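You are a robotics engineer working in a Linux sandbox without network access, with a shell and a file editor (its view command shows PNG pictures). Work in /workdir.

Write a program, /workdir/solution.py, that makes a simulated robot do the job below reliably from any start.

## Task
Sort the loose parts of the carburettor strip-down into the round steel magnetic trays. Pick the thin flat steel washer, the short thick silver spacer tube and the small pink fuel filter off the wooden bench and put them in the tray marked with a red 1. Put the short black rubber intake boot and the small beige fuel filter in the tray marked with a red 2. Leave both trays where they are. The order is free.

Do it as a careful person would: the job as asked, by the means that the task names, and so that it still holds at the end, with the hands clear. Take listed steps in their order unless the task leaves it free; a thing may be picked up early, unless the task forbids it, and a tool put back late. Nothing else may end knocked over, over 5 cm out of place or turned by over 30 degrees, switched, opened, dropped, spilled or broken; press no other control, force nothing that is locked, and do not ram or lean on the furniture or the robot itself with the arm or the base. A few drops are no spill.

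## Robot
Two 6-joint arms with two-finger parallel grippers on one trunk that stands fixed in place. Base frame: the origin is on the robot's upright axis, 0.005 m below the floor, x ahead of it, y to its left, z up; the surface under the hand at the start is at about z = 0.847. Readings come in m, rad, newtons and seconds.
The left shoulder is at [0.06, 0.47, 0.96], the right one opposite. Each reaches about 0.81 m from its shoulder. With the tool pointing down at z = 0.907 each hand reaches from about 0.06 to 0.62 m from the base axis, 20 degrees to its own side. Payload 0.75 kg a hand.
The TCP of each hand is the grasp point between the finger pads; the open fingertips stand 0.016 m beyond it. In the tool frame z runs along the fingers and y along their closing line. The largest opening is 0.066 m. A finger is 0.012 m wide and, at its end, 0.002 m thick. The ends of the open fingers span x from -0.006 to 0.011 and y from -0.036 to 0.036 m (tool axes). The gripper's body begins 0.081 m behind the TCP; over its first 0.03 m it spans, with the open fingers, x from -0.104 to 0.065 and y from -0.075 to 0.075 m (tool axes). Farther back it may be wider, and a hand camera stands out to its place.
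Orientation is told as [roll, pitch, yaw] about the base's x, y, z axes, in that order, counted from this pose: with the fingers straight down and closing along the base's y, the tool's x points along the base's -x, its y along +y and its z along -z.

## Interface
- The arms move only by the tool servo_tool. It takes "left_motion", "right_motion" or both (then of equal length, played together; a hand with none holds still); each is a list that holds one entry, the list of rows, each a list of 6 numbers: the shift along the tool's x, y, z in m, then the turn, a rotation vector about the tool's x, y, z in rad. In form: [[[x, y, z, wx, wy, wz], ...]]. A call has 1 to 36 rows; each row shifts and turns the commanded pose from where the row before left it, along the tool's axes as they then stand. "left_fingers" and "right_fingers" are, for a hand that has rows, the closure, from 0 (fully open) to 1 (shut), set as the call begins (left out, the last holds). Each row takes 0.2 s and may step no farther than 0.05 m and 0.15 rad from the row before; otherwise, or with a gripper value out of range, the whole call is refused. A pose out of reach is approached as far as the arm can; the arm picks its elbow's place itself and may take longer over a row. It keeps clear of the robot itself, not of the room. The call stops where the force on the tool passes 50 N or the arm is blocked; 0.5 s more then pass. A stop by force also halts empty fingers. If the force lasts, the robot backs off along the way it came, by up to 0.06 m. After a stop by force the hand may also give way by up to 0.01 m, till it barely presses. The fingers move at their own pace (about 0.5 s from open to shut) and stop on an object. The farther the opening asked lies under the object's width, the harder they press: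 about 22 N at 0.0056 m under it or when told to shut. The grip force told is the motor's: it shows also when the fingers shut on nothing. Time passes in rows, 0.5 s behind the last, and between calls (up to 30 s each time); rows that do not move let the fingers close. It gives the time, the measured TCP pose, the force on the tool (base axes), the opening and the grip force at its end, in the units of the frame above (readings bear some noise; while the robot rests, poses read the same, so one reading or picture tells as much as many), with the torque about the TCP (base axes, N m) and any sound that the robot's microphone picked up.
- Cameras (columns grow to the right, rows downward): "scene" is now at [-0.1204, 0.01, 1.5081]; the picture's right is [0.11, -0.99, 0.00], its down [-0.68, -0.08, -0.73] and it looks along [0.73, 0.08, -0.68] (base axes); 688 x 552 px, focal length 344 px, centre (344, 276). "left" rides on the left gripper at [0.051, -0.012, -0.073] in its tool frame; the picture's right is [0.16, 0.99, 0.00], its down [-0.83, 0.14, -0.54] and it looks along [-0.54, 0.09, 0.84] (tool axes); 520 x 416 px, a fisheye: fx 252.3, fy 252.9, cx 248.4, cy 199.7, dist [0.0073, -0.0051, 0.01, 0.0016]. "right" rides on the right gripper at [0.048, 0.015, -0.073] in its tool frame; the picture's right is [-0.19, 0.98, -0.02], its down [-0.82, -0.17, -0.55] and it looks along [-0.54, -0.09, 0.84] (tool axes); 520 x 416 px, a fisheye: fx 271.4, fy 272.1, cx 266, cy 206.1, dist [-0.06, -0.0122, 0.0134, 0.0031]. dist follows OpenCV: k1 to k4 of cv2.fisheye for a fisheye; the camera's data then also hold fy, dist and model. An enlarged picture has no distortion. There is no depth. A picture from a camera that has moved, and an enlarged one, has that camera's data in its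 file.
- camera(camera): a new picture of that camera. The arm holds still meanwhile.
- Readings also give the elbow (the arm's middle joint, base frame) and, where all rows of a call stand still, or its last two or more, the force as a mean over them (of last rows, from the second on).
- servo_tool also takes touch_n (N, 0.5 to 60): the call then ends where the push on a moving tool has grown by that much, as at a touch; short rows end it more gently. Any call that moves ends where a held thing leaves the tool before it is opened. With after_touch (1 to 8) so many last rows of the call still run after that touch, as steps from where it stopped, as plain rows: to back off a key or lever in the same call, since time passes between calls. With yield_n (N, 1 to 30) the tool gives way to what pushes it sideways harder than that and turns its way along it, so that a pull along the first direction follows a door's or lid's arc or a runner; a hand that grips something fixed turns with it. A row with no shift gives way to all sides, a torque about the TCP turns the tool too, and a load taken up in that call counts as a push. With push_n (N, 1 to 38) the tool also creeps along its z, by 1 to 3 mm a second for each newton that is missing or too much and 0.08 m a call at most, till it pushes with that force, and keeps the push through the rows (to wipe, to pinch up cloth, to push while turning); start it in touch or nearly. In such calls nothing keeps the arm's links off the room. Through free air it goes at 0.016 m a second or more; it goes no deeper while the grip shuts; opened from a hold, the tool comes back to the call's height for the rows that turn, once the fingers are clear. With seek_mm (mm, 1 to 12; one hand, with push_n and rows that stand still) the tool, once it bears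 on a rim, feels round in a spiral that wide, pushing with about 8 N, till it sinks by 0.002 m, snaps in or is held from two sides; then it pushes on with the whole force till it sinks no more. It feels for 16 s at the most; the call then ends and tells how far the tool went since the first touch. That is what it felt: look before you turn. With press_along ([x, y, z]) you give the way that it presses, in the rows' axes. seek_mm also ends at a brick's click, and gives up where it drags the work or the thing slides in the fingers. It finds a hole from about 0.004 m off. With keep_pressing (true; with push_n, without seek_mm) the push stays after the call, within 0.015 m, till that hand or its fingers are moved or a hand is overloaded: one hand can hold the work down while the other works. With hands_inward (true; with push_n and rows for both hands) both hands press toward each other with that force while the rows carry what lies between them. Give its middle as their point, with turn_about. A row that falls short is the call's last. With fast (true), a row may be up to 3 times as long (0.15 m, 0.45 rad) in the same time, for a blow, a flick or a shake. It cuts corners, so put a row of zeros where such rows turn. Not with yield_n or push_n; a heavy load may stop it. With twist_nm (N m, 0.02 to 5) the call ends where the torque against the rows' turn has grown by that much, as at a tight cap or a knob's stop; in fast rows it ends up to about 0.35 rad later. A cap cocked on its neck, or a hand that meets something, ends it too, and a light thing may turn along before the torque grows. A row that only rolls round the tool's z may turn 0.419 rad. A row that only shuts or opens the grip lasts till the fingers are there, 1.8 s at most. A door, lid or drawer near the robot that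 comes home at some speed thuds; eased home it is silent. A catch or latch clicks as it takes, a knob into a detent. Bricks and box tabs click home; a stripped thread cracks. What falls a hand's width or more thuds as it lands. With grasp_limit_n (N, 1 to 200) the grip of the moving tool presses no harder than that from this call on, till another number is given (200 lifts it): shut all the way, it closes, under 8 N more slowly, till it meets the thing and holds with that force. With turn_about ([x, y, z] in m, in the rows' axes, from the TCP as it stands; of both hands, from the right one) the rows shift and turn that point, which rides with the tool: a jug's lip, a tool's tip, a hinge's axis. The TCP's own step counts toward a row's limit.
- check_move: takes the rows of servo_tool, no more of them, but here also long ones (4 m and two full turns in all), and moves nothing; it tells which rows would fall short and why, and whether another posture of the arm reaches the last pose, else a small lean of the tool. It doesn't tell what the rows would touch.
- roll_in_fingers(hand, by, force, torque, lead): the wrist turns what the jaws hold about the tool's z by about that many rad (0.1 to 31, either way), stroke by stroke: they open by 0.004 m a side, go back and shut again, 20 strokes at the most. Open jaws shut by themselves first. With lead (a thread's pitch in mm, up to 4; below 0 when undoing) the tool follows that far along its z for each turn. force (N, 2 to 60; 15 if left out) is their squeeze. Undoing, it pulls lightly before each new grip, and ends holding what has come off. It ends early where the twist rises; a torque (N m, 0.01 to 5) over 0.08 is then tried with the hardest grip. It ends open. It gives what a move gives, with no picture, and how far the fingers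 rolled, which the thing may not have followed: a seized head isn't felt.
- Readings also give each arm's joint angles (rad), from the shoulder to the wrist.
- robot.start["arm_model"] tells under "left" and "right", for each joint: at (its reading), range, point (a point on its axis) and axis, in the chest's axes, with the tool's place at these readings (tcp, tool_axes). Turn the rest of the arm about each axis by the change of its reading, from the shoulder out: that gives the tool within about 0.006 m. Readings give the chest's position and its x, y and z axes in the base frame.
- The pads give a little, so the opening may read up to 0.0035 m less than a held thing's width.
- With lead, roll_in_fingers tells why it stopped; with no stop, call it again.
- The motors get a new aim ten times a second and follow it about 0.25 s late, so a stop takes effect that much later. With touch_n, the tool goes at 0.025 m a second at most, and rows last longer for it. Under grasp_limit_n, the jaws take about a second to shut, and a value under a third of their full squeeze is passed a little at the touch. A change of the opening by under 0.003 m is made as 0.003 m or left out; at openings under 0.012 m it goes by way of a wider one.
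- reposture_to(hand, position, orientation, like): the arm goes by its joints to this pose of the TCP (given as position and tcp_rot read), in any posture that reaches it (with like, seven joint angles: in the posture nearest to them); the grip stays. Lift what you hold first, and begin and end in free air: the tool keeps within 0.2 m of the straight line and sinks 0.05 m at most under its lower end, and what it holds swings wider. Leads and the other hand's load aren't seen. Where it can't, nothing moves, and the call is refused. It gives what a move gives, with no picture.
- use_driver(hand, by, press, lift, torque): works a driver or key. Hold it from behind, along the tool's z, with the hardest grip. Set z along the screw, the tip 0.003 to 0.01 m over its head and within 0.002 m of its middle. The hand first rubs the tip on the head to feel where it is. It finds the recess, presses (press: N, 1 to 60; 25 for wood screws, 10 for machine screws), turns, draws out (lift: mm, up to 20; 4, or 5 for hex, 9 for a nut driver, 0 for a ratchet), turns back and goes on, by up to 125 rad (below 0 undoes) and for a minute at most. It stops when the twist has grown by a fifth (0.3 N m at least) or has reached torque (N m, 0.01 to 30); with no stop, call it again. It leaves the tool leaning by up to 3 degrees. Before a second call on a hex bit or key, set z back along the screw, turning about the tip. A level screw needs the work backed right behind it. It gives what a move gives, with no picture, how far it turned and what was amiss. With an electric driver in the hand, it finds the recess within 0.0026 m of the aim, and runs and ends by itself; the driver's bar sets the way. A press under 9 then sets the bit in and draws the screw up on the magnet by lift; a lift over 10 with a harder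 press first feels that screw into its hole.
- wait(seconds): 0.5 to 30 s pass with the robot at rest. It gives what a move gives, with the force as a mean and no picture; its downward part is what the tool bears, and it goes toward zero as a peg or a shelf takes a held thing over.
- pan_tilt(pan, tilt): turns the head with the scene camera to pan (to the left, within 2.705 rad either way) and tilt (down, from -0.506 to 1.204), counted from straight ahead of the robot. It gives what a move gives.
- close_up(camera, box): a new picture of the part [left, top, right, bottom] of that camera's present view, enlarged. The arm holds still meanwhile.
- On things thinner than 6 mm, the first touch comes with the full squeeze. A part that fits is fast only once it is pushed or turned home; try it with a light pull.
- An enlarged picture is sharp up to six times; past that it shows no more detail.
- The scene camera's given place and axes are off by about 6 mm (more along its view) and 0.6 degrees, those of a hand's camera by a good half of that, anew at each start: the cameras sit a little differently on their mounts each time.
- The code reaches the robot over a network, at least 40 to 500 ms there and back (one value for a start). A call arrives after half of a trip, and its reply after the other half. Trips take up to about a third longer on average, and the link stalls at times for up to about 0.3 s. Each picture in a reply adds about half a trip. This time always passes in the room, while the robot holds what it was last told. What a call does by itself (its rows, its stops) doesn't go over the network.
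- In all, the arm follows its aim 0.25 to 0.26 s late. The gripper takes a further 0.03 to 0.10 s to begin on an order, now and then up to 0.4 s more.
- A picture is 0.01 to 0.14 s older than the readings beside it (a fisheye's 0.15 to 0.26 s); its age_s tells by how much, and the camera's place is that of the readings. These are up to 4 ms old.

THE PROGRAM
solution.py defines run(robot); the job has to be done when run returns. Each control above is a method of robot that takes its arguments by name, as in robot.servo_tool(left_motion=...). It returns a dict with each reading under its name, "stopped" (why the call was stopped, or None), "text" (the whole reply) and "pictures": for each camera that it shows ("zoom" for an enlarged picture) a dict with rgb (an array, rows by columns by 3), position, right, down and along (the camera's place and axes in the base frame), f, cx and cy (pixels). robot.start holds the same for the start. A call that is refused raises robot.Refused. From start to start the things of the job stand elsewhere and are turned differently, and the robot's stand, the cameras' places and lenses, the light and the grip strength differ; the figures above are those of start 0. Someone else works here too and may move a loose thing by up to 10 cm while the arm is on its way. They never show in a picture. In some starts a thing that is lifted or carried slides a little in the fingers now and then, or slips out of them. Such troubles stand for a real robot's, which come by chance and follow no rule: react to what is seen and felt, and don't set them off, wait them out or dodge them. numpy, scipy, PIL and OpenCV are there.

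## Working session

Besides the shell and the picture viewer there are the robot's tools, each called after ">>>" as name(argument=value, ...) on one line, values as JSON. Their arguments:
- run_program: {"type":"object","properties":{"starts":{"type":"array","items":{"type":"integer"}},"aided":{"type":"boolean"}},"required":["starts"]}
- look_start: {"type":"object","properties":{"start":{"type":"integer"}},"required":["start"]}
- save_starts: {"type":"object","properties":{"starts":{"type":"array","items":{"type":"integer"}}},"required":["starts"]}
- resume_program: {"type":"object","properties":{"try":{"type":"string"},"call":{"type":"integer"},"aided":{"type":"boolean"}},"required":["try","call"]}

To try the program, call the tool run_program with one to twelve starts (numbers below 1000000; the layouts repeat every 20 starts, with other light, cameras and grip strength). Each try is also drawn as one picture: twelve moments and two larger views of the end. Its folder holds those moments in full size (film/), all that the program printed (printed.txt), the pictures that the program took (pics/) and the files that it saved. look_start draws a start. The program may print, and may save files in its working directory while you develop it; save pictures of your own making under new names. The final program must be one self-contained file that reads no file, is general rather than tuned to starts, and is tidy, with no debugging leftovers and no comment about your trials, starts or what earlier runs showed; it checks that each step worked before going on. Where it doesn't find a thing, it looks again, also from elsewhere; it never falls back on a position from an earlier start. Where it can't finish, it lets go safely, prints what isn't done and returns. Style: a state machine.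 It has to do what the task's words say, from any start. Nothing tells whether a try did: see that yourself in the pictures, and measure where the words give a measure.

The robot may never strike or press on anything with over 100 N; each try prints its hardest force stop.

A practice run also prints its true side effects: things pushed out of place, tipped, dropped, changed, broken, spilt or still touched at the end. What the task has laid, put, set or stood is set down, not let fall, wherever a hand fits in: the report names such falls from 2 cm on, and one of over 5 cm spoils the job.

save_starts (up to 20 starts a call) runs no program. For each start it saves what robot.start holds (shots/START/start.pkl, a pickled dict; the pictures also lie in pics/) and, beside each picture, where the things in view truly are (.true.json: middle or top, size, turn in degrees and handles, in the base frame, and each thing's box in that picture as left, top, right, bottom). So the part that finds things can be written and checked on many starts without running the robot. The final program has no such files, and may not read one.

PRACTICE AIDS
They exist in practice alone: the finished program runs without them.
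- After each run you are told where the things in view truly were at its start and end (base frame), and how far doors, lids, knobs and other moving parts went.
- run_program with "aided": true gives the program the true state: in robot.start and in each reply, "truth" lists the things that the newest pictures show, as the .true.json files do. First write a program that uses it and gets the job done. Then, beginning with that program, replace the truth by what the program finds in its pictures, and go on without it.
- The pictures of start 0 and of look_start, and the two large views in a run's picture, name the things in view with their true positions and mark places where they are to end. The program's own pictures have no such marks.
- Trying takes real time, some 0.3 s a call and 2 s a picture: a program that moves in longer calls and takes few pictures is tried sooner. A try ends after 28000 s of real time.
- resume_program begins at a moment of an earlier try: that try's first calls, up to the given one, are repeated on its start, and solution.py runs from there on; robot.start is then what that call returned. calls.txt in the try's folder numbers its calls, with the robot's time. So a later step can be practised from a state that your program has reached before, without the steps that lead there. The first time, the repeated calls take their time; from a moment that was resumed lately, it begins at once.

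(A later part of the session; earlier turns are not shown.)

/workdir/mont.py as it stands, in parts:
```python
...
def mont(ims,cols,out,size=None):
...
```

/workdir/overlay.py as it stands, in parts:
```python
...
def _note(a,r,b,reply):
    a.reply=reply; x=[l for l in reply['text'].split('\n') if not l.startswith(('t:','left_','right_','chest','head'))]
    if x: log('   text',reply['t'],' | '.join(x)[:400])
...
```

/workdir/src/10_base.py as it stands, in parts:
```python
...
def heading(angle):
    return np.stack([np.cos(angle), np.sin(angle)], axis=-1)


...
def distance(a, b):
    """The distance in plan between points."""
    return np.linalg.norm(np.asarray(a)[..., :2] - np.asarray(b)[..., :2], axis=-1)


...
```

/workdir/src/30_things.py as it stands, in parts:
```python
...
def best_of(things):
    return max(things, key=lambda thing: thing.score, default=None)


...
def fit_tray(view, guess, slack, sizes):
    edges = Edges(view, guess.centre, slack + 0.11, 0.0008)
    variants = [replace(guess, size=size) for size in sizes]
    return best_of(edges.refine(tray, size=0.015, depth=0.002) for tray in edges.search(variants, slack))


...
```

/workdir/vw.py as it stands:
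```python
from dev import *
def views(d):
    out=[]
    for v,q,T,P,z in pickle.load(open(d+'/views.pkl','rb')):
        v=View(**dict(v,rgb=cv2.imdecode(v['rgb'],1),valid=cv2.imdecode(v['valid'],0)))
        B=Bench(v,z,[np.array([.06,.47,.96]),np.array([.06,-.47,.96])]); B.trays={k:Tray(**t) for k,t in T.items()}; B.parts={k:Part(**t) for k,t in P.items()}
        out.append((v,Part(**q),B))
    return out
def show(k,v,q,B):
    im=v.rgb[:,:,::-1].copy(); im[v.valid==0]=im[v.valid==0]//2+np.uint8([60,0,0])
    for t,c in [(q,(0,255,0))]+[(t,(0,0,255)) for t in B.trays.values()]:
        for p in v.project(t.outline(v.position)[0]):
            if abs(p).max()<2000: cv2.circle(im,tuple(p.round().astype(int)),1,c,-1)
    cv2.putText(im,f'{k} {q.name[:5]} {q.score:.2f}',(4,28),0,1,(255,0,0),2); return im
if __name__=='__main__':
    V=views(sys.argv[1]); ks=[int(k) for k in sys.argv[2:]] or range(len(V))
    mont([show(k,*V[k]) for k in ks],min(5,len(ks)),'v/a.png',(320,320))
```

View /workdir/runs/009_start1/film.png

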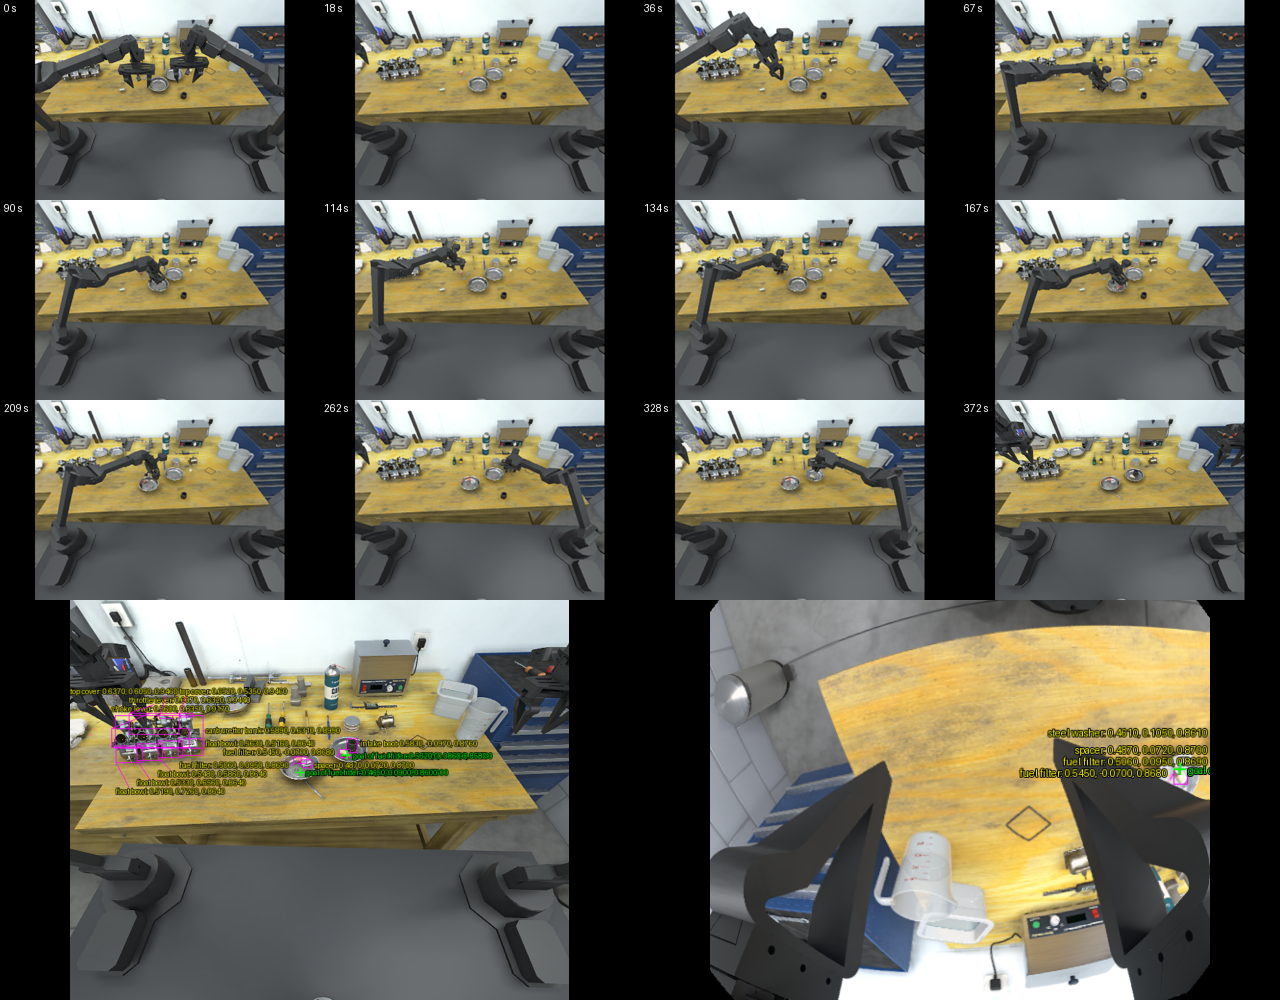

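```bash
cd /workdir && sed -i "s/if not l.startswith(('t:','left_','right_','chest','head'))\]/if not l.startswith(('t:','left_','right_','chest','head')) and 'joints allow' not in l]/" overlay.py; cut -c1-190 runs/009_start1/log.txt | grep -v -e holding -e 'joints allow' | sed -n '46,120p'; python3 vw.py runs/009_start1 2 3 4 5 6 8 9 10 12 14
```

```text
  bear [-2.5  0.1  0.4][-0.1  0.8 -0. ] lag[ 2.5  1.4 16.1] F[-9.0, 10.5, 4.7]
  rise False True lag [ -1.7   3.1 -25.4]
== release -> CHECK 
  confirm 6 washer True 0.67 [-1.1  7.6]
  confirm 7 pink filter True 0.52 [-7.1  3.3]
== check -> CHOOSE 0.52 moved 8
== choose -> APPROACH l spacer p15 tw-54 r0.394 w24+8 c1.7
  travel True [ -3.5  -0.3 -11.2][ 1.6  1.3 -0.1] lag[ -3.5  -0.3 -11.2] F[14.0, -4.9, -1.0]
  loc [-6.8 19.8  0.4][-1.4 -0.8 -0.7] wrist [-7.3 22.  -0.2]
  confirm 8 spacer True 0.73 [-0.5 -0.4]
== approach -> GRASP l spacer p20 tw-58 r0.386 w24+8 c2.3
  settle True [ 0.2 -0.4 -1.5][-0.1 -0.2 -0.1] lag[-1.  -0.1 -2.8] F[3.7, -1.6, 6.1]
  loc [ 3.  -0.9 -2. ][-0.   0.2 -0.2] wrist [ 2.8 -2.3 -1.8]
  confirm 9 spacer True 0.71 [-0.   0.1]
  lower 188.9 [ 1.3 -0.2  4.4][-0.5 -0.5 -0. ] lag[ 4.  -1.4 19.4] F[-5.3, 5.8, 33.4]
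== grasp -> CARRY opening 0.0252
  rise True True lag [ -5.4   2.5 -18.1]
  travel True [-5.7  0.3 -8.2][ 0.3  1.3 -0.1] lag[-5.7  0.3 -8.2] F[-11.9, 13.8, -0.5]
  loc [ 12.8 -10.7   3. ][1.3 0.7 0.7] wrist [  8.3 -16.1   3.9]
  confirm 10 washer False 0.12 [-7.3 11.4]
  confirm 11 pink filter False -0.02 [-5.9 16.5]
  travel True [-2.9  1.2 -8.4][0.3 0.9 0.3] lag[-2.9  1.2 -8.4] F[-16.2, 16.7, -4.1]
== carry -> RELEASE l spacer p20 tw-19 r0.557 w24+3 c1.4 opening 0.0223
  settle True [-2.5  0.1 -3.5][0.1 0.6 0. ] lag[-3.3 -0.7 -9.7] F[-16.2, 15.9, -1.8]
  lower 223.9 [-0.6  0.6  6.8][-0.1  0.3 -0.5] lag[ 7.7 -1.6 21.8] F[-7.0, 8.0, 13.8]
  bear [-5.2  0.7  0.2][0.4 1.9 0.1] lag[ 2.5 -0.9 21.8] F[-8.8, 9.0, 7.0]
  rise False True lag [ -1.5   2.4 -22. ]
== release -> CHECK 
  confirm 12 washer False 0.08 [-0.4 16.4]
  confirm 13 pink filter False -0.12 [-12.2  10.5]
  confirm 14 spacer False 0.19 [  7.9 -22. ]
== check -> CHOOSE 0.69 moved 29
== choose -> APPROACH r beige filter p40 tw-42 r0.561 w22+8 c8.4
  travel True [-3.3 -1.  -0.8][0.  0.8 0.3] lag[-3.3 -1.  -0.8] F[-21.3, -12.9, -0.1]
  cal right [ 2.4 -2.5 -2.4] 0.98
  loc [ 35.7 -51.1 -30.5][ 0.9  2.  -1.9] wrist [ 62.5 -24.5 -26.3]
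  confirm 15 beige filter True 0.69 [-0.1  0.4]
== approach -> GRASP r beige filter p30 tw-52 r0.598 w23+8 c5.6
  settle True [ 0.  -0.2 -2.9][ 0.2 -0.4 -0.1] lag[0.7 0.2 3.7] F[8.6, 4.8, 6.3]
  loc [-0.6  4.7  0.9][-0.5  0.3 -0.2] wrist [-2.5  2.   1.4]
  confirm 16 beige filter True 0.63 [-0.2 -0.4]
  lower 266.7 [0.7 2.5 3.3][-0.2 -0.2 -0.4] lag[ 2.5 13.8 18.3] F[-28.4, -11.2, 13.0]
== grasp -> CARRY opening 0.0202
  rise True True lag [ -3.2  -0.6 -25.7]
  travel True [  1.2  -3.3 -18.3][-0.1  2.   0.5] lag[  1.2  -3.3 -18.3] F[21.0, 15.9, -0.3]
  loc [-3.3  6.   3.1][ 0.4 -0.8 -1.3] wrist [-8.6  2.4  1.8]
  travel True [-1.3 -1.6  1.2][-0.2 -0.   0.2] lag[-1.3 -1.6  1.2] F[-22.7, -17.9, -3.8]
== carry -> RELEASE r beige filter p30 tw16 r0.576 w23+3 c1.9 opening 0.0202
  settle True [ 0.3  0.8 -0.7][ 0.  -0.   0.1] lag[ 1.4 -2.1  6.3] F[5.6, 3.7, 5.7]
  lower 293.1 [-1.3 -0.3  4.2][ 0.1  0.7 -0. ] lag[ 5.1  3.1 19.2] F[-16.0, -11.3, 7.4]
  bear [-0.1 -0.   0. ][0. 0. 0.] lag[ 5.   3.1 19.2] F[-16.8, -10.4, 7.1]
  rise False True lag [ -1.1  -2.5 -26.2]
== release -> CHECK 
  confirm 17 beige filter True 0.69 [ 1.3 -6.3]
== check -> CHOOSE 0.69 moved 6
== choose -> APPROACH r boot p30 tw19 r0.370 w40+8 c3.4
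  travel True [  0.9  -2.6 -12.4][-0.2  2.2  0.5] lag[  0.9  -2.6 -12.4] F[11.8, 10.6, -0.1]
  loc [-17.4   3.1  -0.5][ 0.3 -0.3  0. ] wrist [-17.4  -8.1  -1.1]
  confirm 18 boot True 0.80 [ 0.3 -1.8]
== approach -> GRASP r boot p30 tw0 r0.364 w40+8 c4.4
  settle True [ 0.9 -0.1  1.1][-0.  -0.4 -0.1] lag[ 0.5 -1.   0.1] F[2.0, 1.0, 4.5]
  loc [ 3.3 -0.6 -1.9][0.9 0.6 0.2] wrist [ 2.2  5.2 -0.8]
  confirm 19 boot True 0.79 [0.  0.4]
  lower 316.5 [-0.9  1.6 -1.3][-0.   0.1 -0.3] lag[-0.4  0.6 -1.2] F[1.0, 3.2, 6.6]
== grasp -> CARRY opening 0.0372
  rise True True lag [ -3.7  -4.3 -22.5]
  travel True [ -2.7   1.1 -12.3][ 0.2  1.3 -0.7] lag[ -2.7   1.1 -12.3] F[-20.5, -19.0, -5.2]
  loc [15.9 -2.3  2.3][-0.1  1.   0.2] wrist [16.7  8.1  4.2]
  confirm 20 beige filter True 0.51 [-15.7   8.4]
  travel True [ -3.6   0.6 -12.2][-0.4  1.6  0.1] lag[ -3.6   0.6 -12.2] F[-9.3, -5.4, 0.9]
== carry -> RELEASE r boot p30 tw19 r0.580 w40+3 c2.2 opening 0.0372
  settle True [-1.1 -0.3 -2.5][0.2 0.5 0.5] lag[ -3.2  -0.9 -16. ] F[-17.8, -14.4, -2.0]
  lower 341.8 [-0.5  0.2  1. ][ 0.  -0.3 -0.3] lag[-1.6  0.  -5.7] F[6.5, 4.6, 5.9]
  rise True True lag [ -3.7  -2.5 -27.8]
== release -> CHECK 
```

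View /workdir/v/a.png

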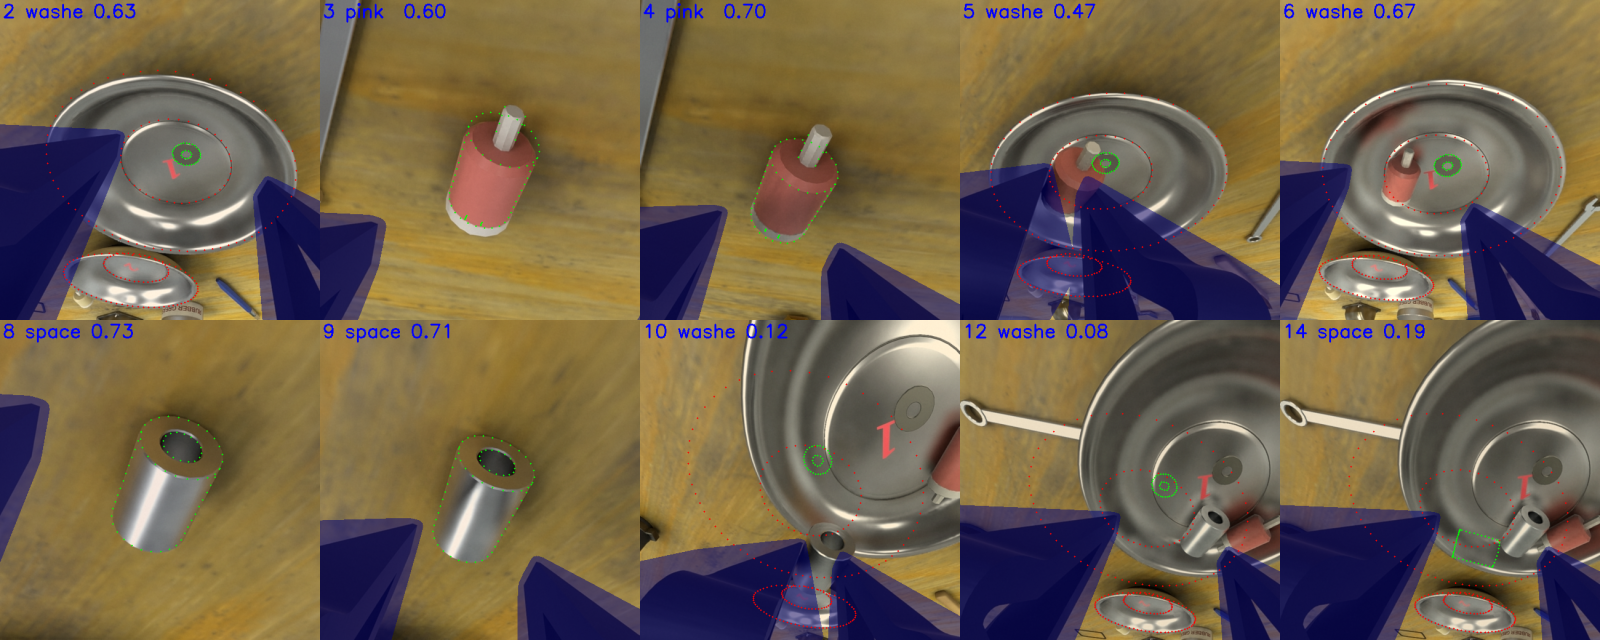

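```bash
cd /workdir && ls runs/009_start1/film | head -20; ls runs/009_start1/pics | grep png | tail -42 | tr '\n' ' '; grep close_up runs/009_start1/calls.txt | tail -42 | awk '{printf "%s:%s ",$1,$2}'; cat mont.py
```

```text
00_0s.png
01_18s.png
02_36s.png
03_67s.png
04_90s.png
05_114s.png
06_134s.png
07_167s.png
08_209s.png
09_262s.png
10_328s.png
11_372s.png
088_zoom.png 091_zoom.png 092_zoom.png 097_zoom.png 098_zoom.png 111_zoom.png 112_zoom.png 131_zoom.png 133_zoom.png 134_zoom.png 139_zoom.png 140_zoom.png 152_zoom.png 153_zoom.png 171_zoom.png 178_zoom.png 179_zoom.png 180_zoom.png 184_zoom.png 185_zoom.png 197_zoom.png 198_zoom.png 213_zoom.png 215_zoom.png 216_zoom.png 221_zoom.png 222_zoom.png 229_zoom.png 230_zoom.png 242_zoom.png 245_scene.png 246_zoom.png 247_zoom.png 248_zoom.png 249_zoom.png 250_zoom.png 251_zoom.png 254_scene.png 255_zoom.png 256_zoom.png 257_zoom.png 258_zoom.png 55:84.5 56:86.0 72:110.8 74:114.4 75:115.7 79:121.0 80:122.0 90:142.1 91:143.3 107:169.1 109:173.7 110:175.3 114:180.3 115:181.4 125:204.7 126:205.8 142:233.2 147:250.9 148:251.5 149:252.7 153:257.6 154:258.6 164:279.7 165:280.6 179:303.2 181:307.0 182:308.1 186:313.0 187:314.0 193:328.4 194:329.5 205:347.0 209:356.0 210:356.6 211:357.2 212:357.8 213:358.3 214:358.8 218:362.9 219:363.5 220:364.0 221:364.5 import sys,cv2,numpy as np
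def mont(ims,cols,out,size=None):
    h=max(i.shape[0] for i in ims); w=max(i.shape[1] for i in ims)
    if size: w,h=size
    rows=(len(ims)+cols-1)//cols
    M=np.zeros((rows*h,cols*w,3),np.uint8)
    for k,i in enumerate(ims):
        if i.ndim==2: i=cv2.cvtColor(i,cv2.COLOR_GRAY2BGR)
        s=min(w/i.shape[1],h/i.shape[0])
        if size: i=cv2.resize(i,None,fx=s,fy=s,interpolation=cv2.INTER_AREA if s<1 else cv2.INTER_CUBIC)[:h,:w]
        M[k//cols*h:k//cols*h+i.shape[0],k%cols*w:k%cols*w+i.shape[1]]=i
    cv2.imwrite(out,M)
if __name__=='__main__':
    mont([cv2.imread(f) for f in sys.argv[3:]],int(sys.argv[2]),sys.argv[1])
```

```bash
cd /workdir && python3 -c "
from mont import *
d='runs/009_start1/'
ims=[cv2.imread(d+'film/'+f)[150:330,270:450] for f in ('04_90s.png','06_134s.png','07_167s.png','08_209s.png','09_262s.png')]
ims+=[cv2.imread(d+'pics/%s_zoom.png'%k) for k in (111,131,133,139,152)]
mont(ims,5,'v/a.png',(320,320))"; sed -n '100,128p' runs/009_start1/calls.txt | tr '\n' ';'
```

```text
100 158.3 s servo_tool;101 159.8 s servo_tool;102 162.3 s servo_tool;103 164.1 s servo_tool;104 166.2 s servo_tool;105 167.3 s reposture_to;106 168.7 s servo_tool;107 169.1 s close_up;108 173.3 s servo_tool;109 173.7 s close_up;110 175.3 s close_up;111 177.3 s servo_tool;112 178.8 s servo_tool;113 180.0 s servo_tool;114 180.3 s close_up;115 181.4 s close_up;116 183.9 s servo_tool;117 185.2 s servo_tool;118 186.4 s servo_tool;119 187.7 s servo_tool;120 188.9 s servo_tool;121 195.8 s servo_tool;122 197.9 s servo_tool;123 200.0 s servo_tool;124 204.3 s servo_tool;125 204.7 s close_up;126 205.8 s close_up;127 209.4 s servo_tool;128 210.8 s servo_tool;
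```

View /workdir/v/a.png

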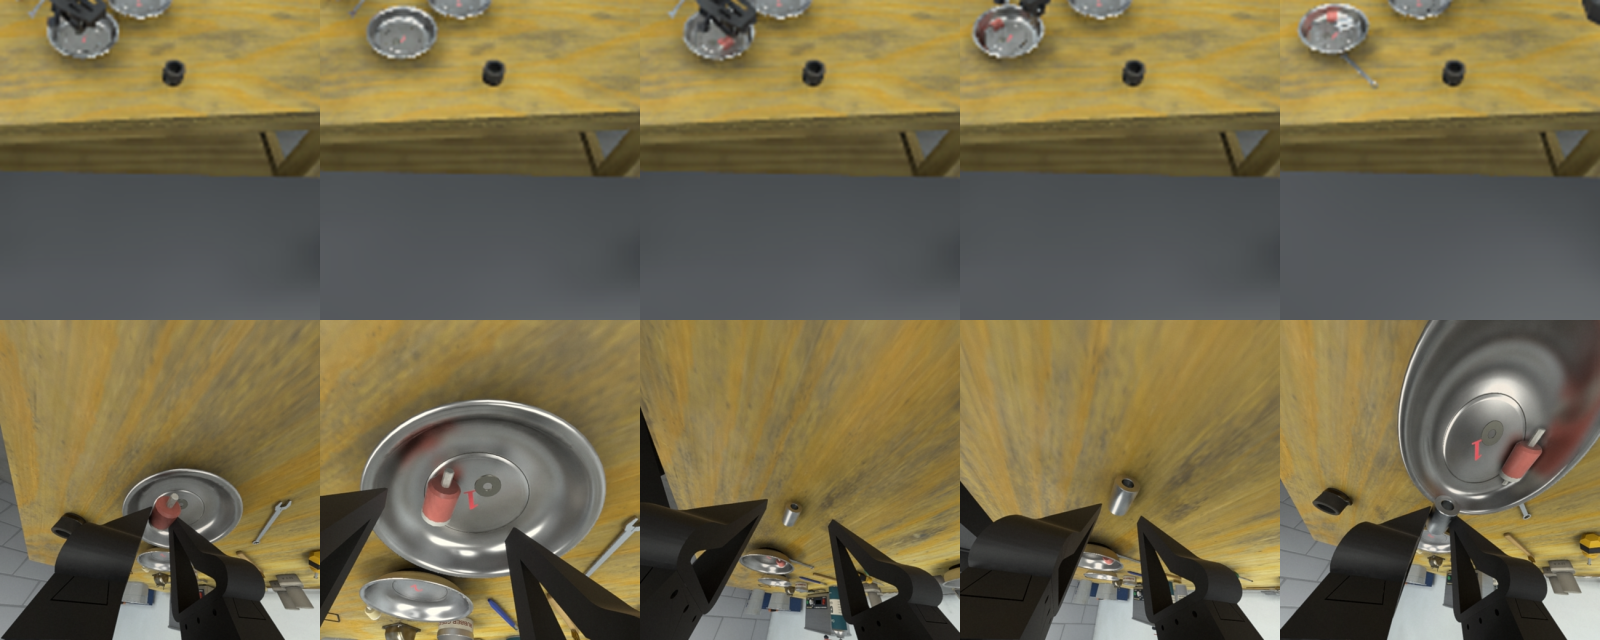

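```bash
cd /workdir && python3 -c "
from mont import *
d='runs/009_start1/'
ims=[cv2.imread(d+'film/'+f)[95:215,225:345] for f in ('06_134s.png','08_209s.png','09_262s.png')]
ims+=[cv2.imread(d+'pics/%s_zoom.png'%k) for k in (139,152,153)]
mont(ims,3,'v/a.png',(480,480))"; cat runs/009_start1/printed.txt; cat runs/009_start1/pics/152_zoom.json | tr -d ' \n'; echo; cat runs/009_start1/pics/111_zoom.json| tr -d ' \n'
```

```text
  cal left [ 4.1  0.4 -2.7] 0.77
{"position":[0.4103,0.1103,0.9753],"right":[0.695,0.7128,-0.0939],"down":[0.4519,-0.3315,0.8281],"along":[0.5592,-0.6181,-0.5525],"f":173.0,"cx":261.7,"cy":329.9,"age_s":0.213}
{"position":[0.3688,0.0881,0.9656],"right":[0.6798,0.7318,-0.0489],"down":[0.4907,-0.4043,0.7719],"along":[0.5451,-0.5487,-0.6338],"f":173.0,"cx":261.7,"cy":329.9,"age_s":0.232}
```

View /workdir/v/a.png

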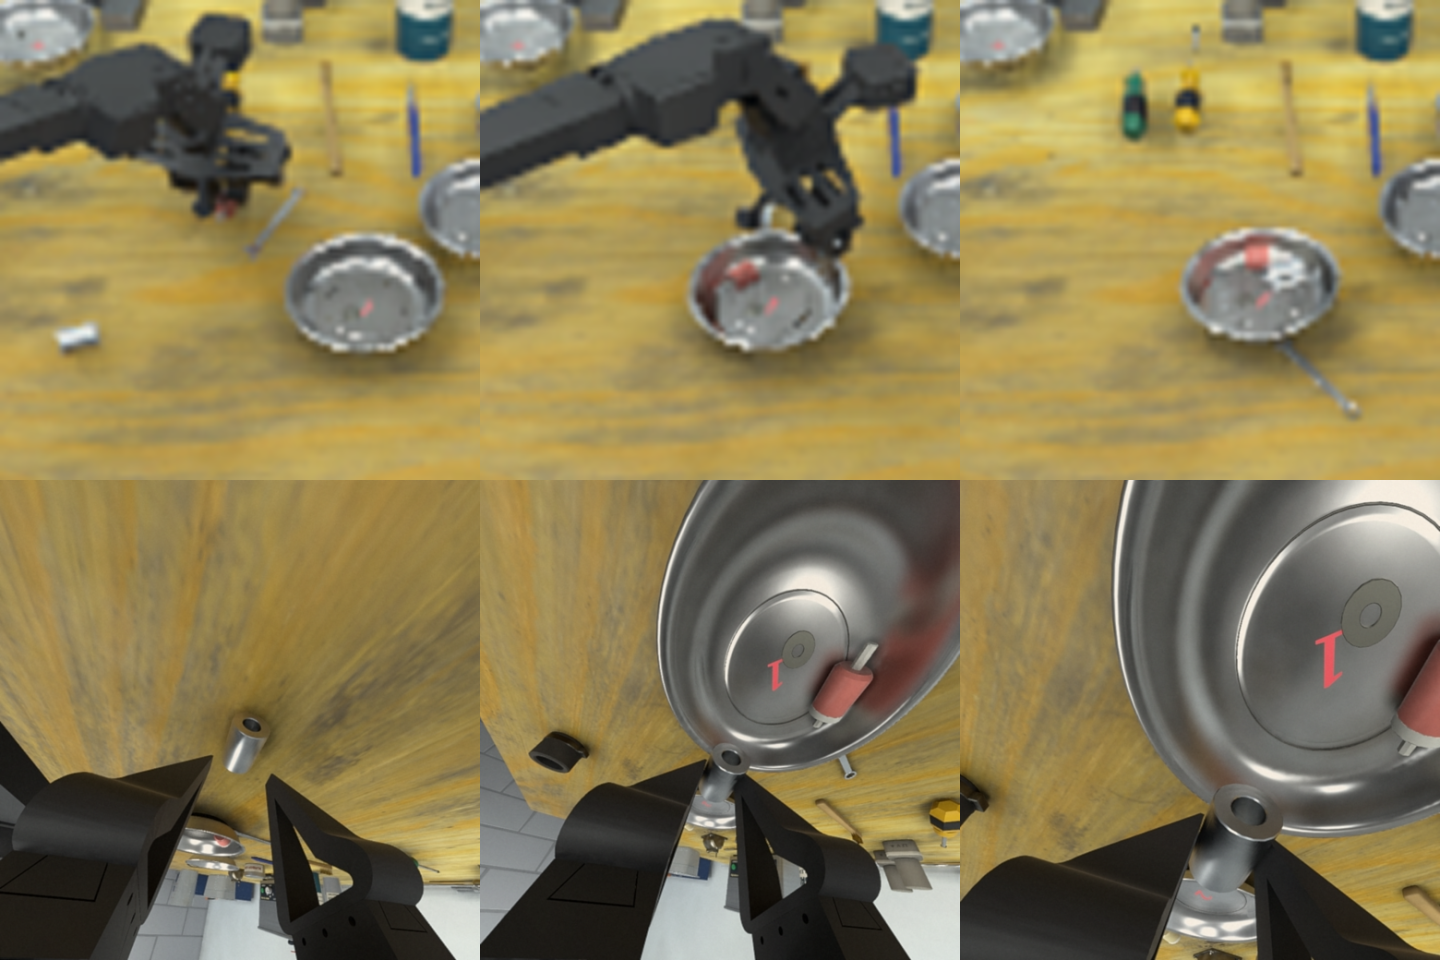

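```bash
cd /workdir && cat > solution.py <<'E'
def run(robot):
    for k in range(3):
        r=robot.camera(camera='scene')
        print(r['t'],[(t['name'][:15],t['centre']) for t in r['truth'] if t['name'] in('magnetic tray 1','jet spanner') and 'centre' in t])
        robot.wait(seconds=8)
    raise SystemExit
E
```

```text
(no output)
```

>>> resume_program(try="009_start1", call=123, aided=true)

```text
start 1: the program crashed; ended at 201 s after 1 calls; force stops 0; side effects: tray was pushed out of place; spacer is still touched; picture: runs/010_start1/film.png
truly, at the start (base frame, m): steel washer middle [0.412, 0.156, 0.848], turned -131.0 degrees; magnetic tray 1 top [0.458, 0.032, 0.858], turned -86.0 degrees; intake boot middle [0.37, -0.138, 0.865], turned 28.0 degrees; magnetic tray 2 top [0.572, -0.084, 0.858], turned -86.0 degrees; spacer middle [0.413, 0.281, 0.859], turned 107.0 degrees; fuel filter middle [0.592, 0.173, 0.858], turned -13.0 degrees; fuel filter middle [0.623, -0.216, 0.858], turned -25.0 degrees; magnetic tray middle [0.458, 0.032, 0.865], turned -86.0 degrees; jet spanner middle [0.577, 0.125, 0.849], turned -24.0 degrees; magnetic tray middle [0.572, -0.084, 0.863], turned -86.0 degrees
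truly, at the end (base frame, m): steel washer middle [0.453, 0.115, 0.859], turned -169.0 degrees; magnetic tray 1 top [0.459, 0.101, 0.858], turned -97.0 degrees; intake boot middle [0.37, -0.138, 0.865], turned 28.0 degrees; magnetic tray 2 top [0.572, -0.084, 0.858], turned -86.0 degrees; spacer middle [0.402, 0.282, 0.91], turned 105.0 degrees; fuel filter middle [0.485, 0.125, 0.868], turned -48.0 degrees; fuel filter middle [0.623, -0.216, 0.858], turned -25.0 degrees; magnetic tray middle [0.459, 0.101, 0.865], turned -97.0 degrees; jet spanner middle [0.554, 0.114, 0.851], turned 0.0 degrees; float bowl middle [0.563, 0.516, 0.864], turned -78.0 degrees; float bowl middle [0.548, 0.586, 0.864], turned -78.0 degrees; cross-head screwdriver middle [0.79, 0.254, 0.86], turned -172.0 degrees; flat screwdriver middle [0.804, 0.193, 0.86], turned -177.0 degrees; choke lever middle [0.56, 0.635, 0.917], turned to -0.0 degrees (shut 0.0, open 72.0); carburettor bank middle [0.589, 0.631, 0.899], turned -78.0 degrees; brass brush middle [0.736, 0.08, 0.859], turned 7.0 degrees
truly, parts that move: choke lever turns from 0 (shut) to 72 (open) degrees: -0 at the start, -0 to -0 on the way, -0 at the end; throttle lever turns from 0 (shut) to 55 (open) degrees: -0 at the start, -0 to -0 on the way, -0 at the end; third drain screw turns from 0 (shut) to 360 (open) degrees: 0 at the start, 0 to 0 on the way, 0 at the end
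Traceback (most recent call last):
  File "solution.py", line 4, in run
    print(r['t'],[(t['name'][:15],t['centre']) for t in r['truth'] if t['name'] in('magnetic tray 1','jet spanner') and 'centre' in t])
          ~^^^^^
KeyError: 't'
```

```bash
cd /workdir && for s in 0 2 3; do echo "--- $s"; cut -c1-170 runs/009_start$s/log.txt | grep -v -e holding -e 'joints allow' | grep -e lower -e bear -e measure -e survey -e '!!' -e text -e 'check' -e CARRY -e RELEASE; done
```

```text
--- 0
== survey -> MEASURE 
== measure -> CHOOSE z0.841 s0.96 1234 wash0.65@0.594,0.255 pink0.58@0.467,0.263 spac0.62@0.642,0.214 beig0.78@0.398,-0.151 boot0.77@0.435,-0.068
  lower 49.7 [-1.2  0.2 -2. ][-0.2  0.2 -0.4] lag[-0.8  0.3  2.2] F[-18.4, 9.4, 0.5]
  bear [ 0.8 -0.2 -0.5][ 0.  -0.1  0.1] lag[0.  0.1 2.2] F[-15.6, 6.5, 6.1]
== grasp -> CARRY opening 0.0151
== carry -> RELEASE l washer p10 tw-0 r0.526 w17+3 c0.1 opening 0.0151
  lower 69.7 [ 0.4 -0.4  1.1][ 0.1 -0.2  0.2] lag[-1.9 -1.1 -2. ] F[1.0, -2.3, 6.9]
== check -> CHOOSE 0.64 moved 2
  lower 88.1 [ 0.2 -0.5  0.4][ 0.3 -0.1  0.1] lag[-0.6  0.4 -0.8] F[2.7, -1.4, 5.4]
== grasp -> CARRY opening 0.0196
== carry -> RELEASE l pink filter p15 tw-19 r0.534 w21+3 c0.9 opening 0.0196
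  lower 107.2 [-0.6 -0.3 -1.6][-0.   0.2  0. ] lag[-2.8 -1.  -4.8] F[3.2, -3.4, 5.2]
== check -> CHOOSE 0.57 moved 2
  lower 125.3 [-1.2 -0.6 -1.2][0.1 0.1 0. ] lag[-3.  -0.1 -6.1] F[-15.4, 5.7, 1.8]
== grasp -> CARRY opening 0.0316
== carry -> RELEASE l spacer p20 tw-64 r0.544 w32+3 c3.6 opening 0.0316
  lower 142.8 [-0.7 -1.1  1.2][-0.1 -0.   0.2] lag[-2.2  1.  -4.1] F[2.1, -2.2, 5.2]
== check -> CHOOSE 0.70 moved 6
  lower 168.0 [1.  0.6 1.4][ 0.2 -0.1  0.1] lag[2.3 0.5 7.2] F[3.8, 1.9, 6.4]
== grasp -> CARRY opening 0.0196
== carry -> RELEASE r beige filter p20 tw-15 r0.549 w20+3 c0.9 opening 0.0196
  lower 184.6 [-0.5  0.7  0.1][0.1 0.2 0.1] lag[0.3 1.  5.8] F[5.8, 3.8, 6.5]
== check -> CHOOSE 0.55 moved 6
  lower 199.8 [ 0.3 -0.8  0.2][ 0.2 -0.1  0.3] lag[1.2 1.2 8.5] F[3.4, 2.9, 6.1]
== grasp -> CARRY opening 0.0367
== carry -> RELEASE r boot p20 tw31 r0.563 w37+3 c2.5 opening 0.0367
  lower 217.6 [0.5 0.4 0.4][ 0.1  0.1 -0. ] lag[0.3 0.1 5.3] F[5.6, 2.6, 6.4]
== check -> CHOOSE 0.75 moved 2
== survey -> CHOOSE z0.841 s0.96 1234 wash0.67@0.471,0.094 pink0.58@0.504,0.089 spac0.62@0.464,0.060 beig0.58@0.608,-0.188 boot0.76@0.594,-0.149
--- 2
== survey -> MEASURE 
== measure -> CHOOSE z0.939 s1.08 12 wash0.72@0.457,0.635 pink0.66@0.688,0.635 spac0.63@0.542,0.579 beig0.67@0.454,0.193 boot0.70@0.400,0.124
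  lower 40.4 [ 0.7 -0.3  0.9][-0.1 -0.1  0.1] lag[ 1.2 -2.   5.4] F[3.8, -0.4, 6.7]
  bear [ 0.2  0.2 -2.2][0.  0.1 0.1] lag[ 1.4 -1.8  5.4] F[-2.2, -0.4, 6.0]
== grasp -> CARRY opening 0.018
== carry -> RELEASE l washer p0 tw-0 r0.496 w19+3 c0.0 opening 0.018
  lower 65.1 [0.4 0.4 3.4][-0.  -0.7  0. ] lag[ 2.8 -0.3 10.7] F[2.9, -1.1, 15.9]
   text 66.5 left hand out of reach, approached as far as the arm can: row 1 (row 1: the arm can't take that pose from this posture; short by 0.0 m and 0.052 rad) | left 
== check -> CHOOSE 0.64 moved 5
  lower 78.9 [ 4.  -0.5  0.7][ 0.  -0.3  0. ] lag[-0.8  2.6 -1.8] F[7.7, 1.8, 6.6]
== grasp -> CARRY opening 0.0518
== carry -> RELEASE l pink filter p20 tw0 r0.382 w54+3 c1.2 opening 0.0518
  lower 97.5 [ 3.5  0.  -0.9][ 0.1 -0.6  0.2] lag[ 2.1 -0.3 -3.1] F[12.2, -2.1, 10.7]
== check -> CHOOSE 0.67 moved 4
  lower 113.5 [2.7 0.3 0.3][ 0.1 -0.4 -0. ] lag[ 1.6  2.2 -2.5] F[18.7, 4.5, 15.3]
== grasp -> CARRY opening 0.0229
== carry -> RELEASE l spacer p0 tw-17 r0.488 w26+3 c4.9 opening 0.0229
  lower 137.9 [ 2.7 -0.3  0.6][-0.2 -0.6  0.2] lag[ 1.9 -1.  -2.1] F[20.2, -3.3, 16.2]
== check -> CHOOSE 0.58 moved 3
  lower 155.0 [2.8 0.7 0.7][-0.5 -0.6 -0.4] lag[ 3.3  0.5 -6. ] F[7.6, -3.4, 11.3]
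== grasp -> CARRY opening 0.0248
== carry -> RELEASE l beige filter p25 tw-15 r0.523 w23+3 c1.8 opening 0.022
  lower 177.2 [ 3.3  0.7 -2.1][-0.  -0.5 -0.1] lag[ 1.1  0.4 -1.8] F[13.8, -5.8, 9.6]
== check -> CHOOSE 0.58 moved 1
!! approach boot -> SURVEY
== survey -> CHOOSE z0.939 s1.08 12 wash0.58@0.541,0.423 pink0.66@0.507,0.426 spac0.58@0.546,0.439 beig0.61@0.626,0.256 boot0.78@0.339,0.101
  lower 223.7 [1.2 1.8 0.3][-0.6 -0.  -0.2] lag[  0.1  -0.1 -11.4] F[1.2, -0.9, 7.4]
== grasp -> CARRY opening 0.0347
== carry -> RELEASE l boot p25 tw-20 r0.536 w41+3 c3.1 opening 0.0344
  lower 243.6 [ 1.5  1.9 -2.3][ 0.   0.  -0.2] lag[-1.   0.7  0.2] F[17.8, -4.0, 11.4]
== check -> CHOOSE 0.75 moved 3
== survey -> CHOOSE z0.939 s1.08 12 wash0.58@0.541,0.423 pink0.67@0.506,0.425 spac0.58@0.546,0.439 beig0.63@0.626,0.255 boot0.64@0.654,0.297
--- 3
== survey -> MEASURE 
== measure -> CHOOSE z0.867 s1.01 1234 wash0.86@0.346,0.379 pink0.66@0.654,0.362 spac0.72@0.377,0.457 beig0.74@0.564,-0.211 boot0.77@0.441,-0.109
  lower 49.3 [ 0.2  0.6 -0.3][-0.2  0.3 -0. ] lag[ 3.1 -0.7  6.1] F[3.2, -0.2, 6.6]
  bear [-0.5 -0.2 -1. ][-0.  -0.1 -0. ] lag[ 2.6 -0.8  6.1] F[2.4, -0.6, 8.7]
== grasp -> CARRY opening 0.0158
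== carry -> RELEASE l washer p0 tw-0 r0.427 w18+3 c0.0 opening 0.0158
!! stop 68.2 stopped in row 4 (left hand): the held thing left the tool; the commanded pose is now the measured one [-3.8, 1.7, -1.5]
  lower 72.6 [ 1.4 -0.1  4.6][-0.  -0.8 -0.1] lag[ 4.4 -0.7 19.3] F[-3.9, 1.3, 13.5]
  bear [-2.9 -0.1  0.2][-0.1  0.9  0. ] lag[ 1.6 -0.9 19.3] F[-8.7, 5.1, 7.3]
== check -> CHOOSE 0.54 moved 7
  lower 91.5 [0.7 2.2 1. ][-0.1  0.2 -0.7] lag[-0.4  0.2 -3.4] F[5.9, -1.2, 6.7]
== grasp -> CARRY opening 0.0227
== carry -> RELEASE l pink filter p15 tw-3 r0.354 w22+3 c1.0 opening 0.0227
  lower 109.5 [-0.7 -0.6  0.3][-0.1 -0.  -0.4] lag[-0.5 -0.  -0.2] F[2.7, -1.1, 7.9]
== check -> CHOOSE 0.52 moved 5
  lower 125.6 [ 2.3 -0.7  0.4][-0.  -0.1 -0.4] lag[1.1 0.1 1.1] F[-0.2, -1.0, 12.3]
== grasp -> CARRY opening 0.0227
== carry -> RELEASE l spacer p5 tw-12 r0.384 w24+3 c1.7 opening 0.0223
  lower 152.3 [1.2 0.2 2.5][ 0.  -0.5 -0.1] lag[ 8.7  0.7 17.5] F[-5.0, 5.5, 20.8]
== check -> CHOOSE 0.57 moved 4
  lower 177.7 [ 0.9  2.1 -0.3][-0.3  0.4 -0.3] lag[1.9 4.5 5.8] F[5.4, 2.7, 6.5]
== grasp -> CARRY opening 0.0205
== carry -> RELEASE r beige filter p40 tw2 r0.557 w22+3 c3.9 opening 0.0202
  lower 194.0 [-0.8  1.6  1.2][-0.2  0.2 -0.2] lag[2.  4.2 8.3] F[5.9, 4.9, 6.2]
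== check -> CHOOSE 0.60 moved 2
  lower 209.2 [1.4 1.2 1.1][0.  0.2 0.1] lag[3.4 1.7 9.4] F[2.6, 2.0, 6.1]
== grasp -> CARRY opening 0.0378
== carry -> RELEASE r boot p40 tw-2 r0.547 w38+3 c4.9 opening 0.0371
  lower 226.2 [ 0.7 -0.1  1.3][-0.   0.1 -0. ] lag[1.5 2.3 7.6] F[5.9, 3.9, 6.5]
== check -> CHOOSE 0.75 moved 3
== survey -> CHOOSE z0.867 s1.01 1234 wash0.72@0.407,0.247 pink0.54@0.411,0.286 spac0.67@0.381,0.237 beig0.61@0.629,-0.085 boot0.74@0.596,-0.059
```

```bash
cd /workdir && grep -v 'text.*: \[[-0-9., ]*\]$' runs/009_start3/log.txt | cut -c1-300 | sed -n '14,34p'; grep -h 'text' runs/009_start*/log.txt | grep -v '[0-9] \(left\|right\) joints allow' | cut -c1-420; grep -h 'joints allow.*|' runs/009_start*/log.txt | cut -c1-300 | head
```

```text
  holding True 55.7 0.0158 9.6
== grasp -> CARRY opening 0.0158
  rise False True lag [-1.1  0.1 -5.7]
  travel True [-3.4  1.5 -5.3][-0.1  0.7 -0.3] lag[-3.4  1.5 -5.3] F[-12.6, 9.4, -4.8]
  holding True 60.9 0.0158 9.9
  loc [ 1.6 -3.9  1.3][0.4 0.2 0.2] wrist [ 0.8 -3.4  1.3]
  travel True [-3.6  0.5 -4.7][-0.   0.8 -0.2] lag[-3.6  0.5 -4.7] F[-14.2, 8.4, -4.0]
  holding True 63.8 0.0158 10.0
== carry -> RELEASE l washer p0 tw-0 r0.427 w18+3 c0.0 opening 0.0158
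  settle True [0.4 0.3 0. ][-0.  -0.2  0. ] lag[-0.8  1.1 -0.9] F[2.6, 0.1, 6.7]
  holding True 66.0 0.0158 9.7
   text 68.2 left joints allow a turn about the tool's z of: [2.967, -2.967] | stopped in row 4 (left hand): the held thing left the tool; the commanded pose is now the measured one
!! stop 68.2 stopped in row 4 (left hand): the held thing left the tool; the commanded pose is now the measured one [-3.8, 1.7, -1.5]
  lower 72.6 [ 1.4 -0.1  4.6][-0.  -0.8 -0.1] lag[ 4.4 -0.7 19.3] F[-3.9, 1.3, 13.5]
  bear [-2.9 -0.1  0.2][-0.1  0.9  0. ] lag[ 1.6 -0.9 19.3] F[-8.7, 5.1, 7.3]
  rise False True lag [-0.8 -0.1 -7.3]
== release -> CHECK 
  confirm 2 washer True 0.54 [-6.4 -1.5]
== check -> CHOOSE 0.54 moved 7
== choose -> APPROACH l pink filter p25 tw57 r0.553 w22+8 c4.6
  travel True [-3.9 -2.6 -7.9][-0.5  0.9  0.7] lag[-3.9 -2.6 -7.9] F[-24.8, 8.9, -4.7]
   text 66.5 left hand out of reach, approached as far as the arm can: row 1 (row 1: the arm can't take that pose from this posture; short by 0.0 m and 0.052 rad) | left joints allow a turn about the tool's z of: [2.967, -2.967]
   text 68.2 left joints allow a turn about the tool's z of: [2.967, -2.967] | stopped in row 4 (left hand): the held thing left the tool; the commanded pose is now the measured one
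```

```bash
cd /workdir && cat > t21.py <<'E'
from vw import *
for d in sys.argv[1:]:
    seen=None; out=[]
    for k,(v,q,B) in enumerate(views(d)):
        if q.base==B.z or (seen is not None and np.allclose(seen,v.position)): continue
        seen=v.position; t=min(B.trays.values(),key=lambda t:distance(t.xy,q.xy))
        a=fit_tray(v,t,.03,[t.size])
        f=[fit_tray(v,replace(t,xy=t.xy+.07*heading(x)),.03,[t.size]) for x in np.arange(6)*np.pi/3]
        best=best_of([a]+f)
        out.append(f"{k}:{a.score:.2f}/{max(x.score for x in f+[a] if distance(x.xy,best.xy)>.015):.2f}"+(f"!{best.score:.2f}" if distance(best.xy,a.xy)>.015 else ''))
    print(d,*out)
E
time python3 t21.py runs/009_start[0-3]
```

```text
runs/009_start0 2:0.62/0.23 5:0.51/0.17 6:0.61/0.16 10:0.60/0.20 12:0.68/0.19 17:0.69/0.32 20:0.54/0.21 21:0.66/0.22
runs/009_start1 2:0.60/0.31 5:0.48/0.16 6:0.66/0.33 10:0.14/0.14!0.37 12:0.22/0.29 17:0.70/0.47 20:0.49/0.18 21:0.59/0.52
runs/009_start2 2:0.70/0.15 5:0.55/0.40 6:0.65/0.35 10:0.47/0.11 12:0.63/0.24 17:0.71/0.29 22:0.62/0.19 23:0.65/0.23
runs/009_start3 2:0.68/0.15 5:0.49/0.17 6:0.69/0.18 10:0.48/0.12 12:0.60/0.15 17:0.77/0.35 20:0.68/0.22 21:0.70/0.28
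real	0m8.757s
user	0m8.923s
sys	0m0.268s
```

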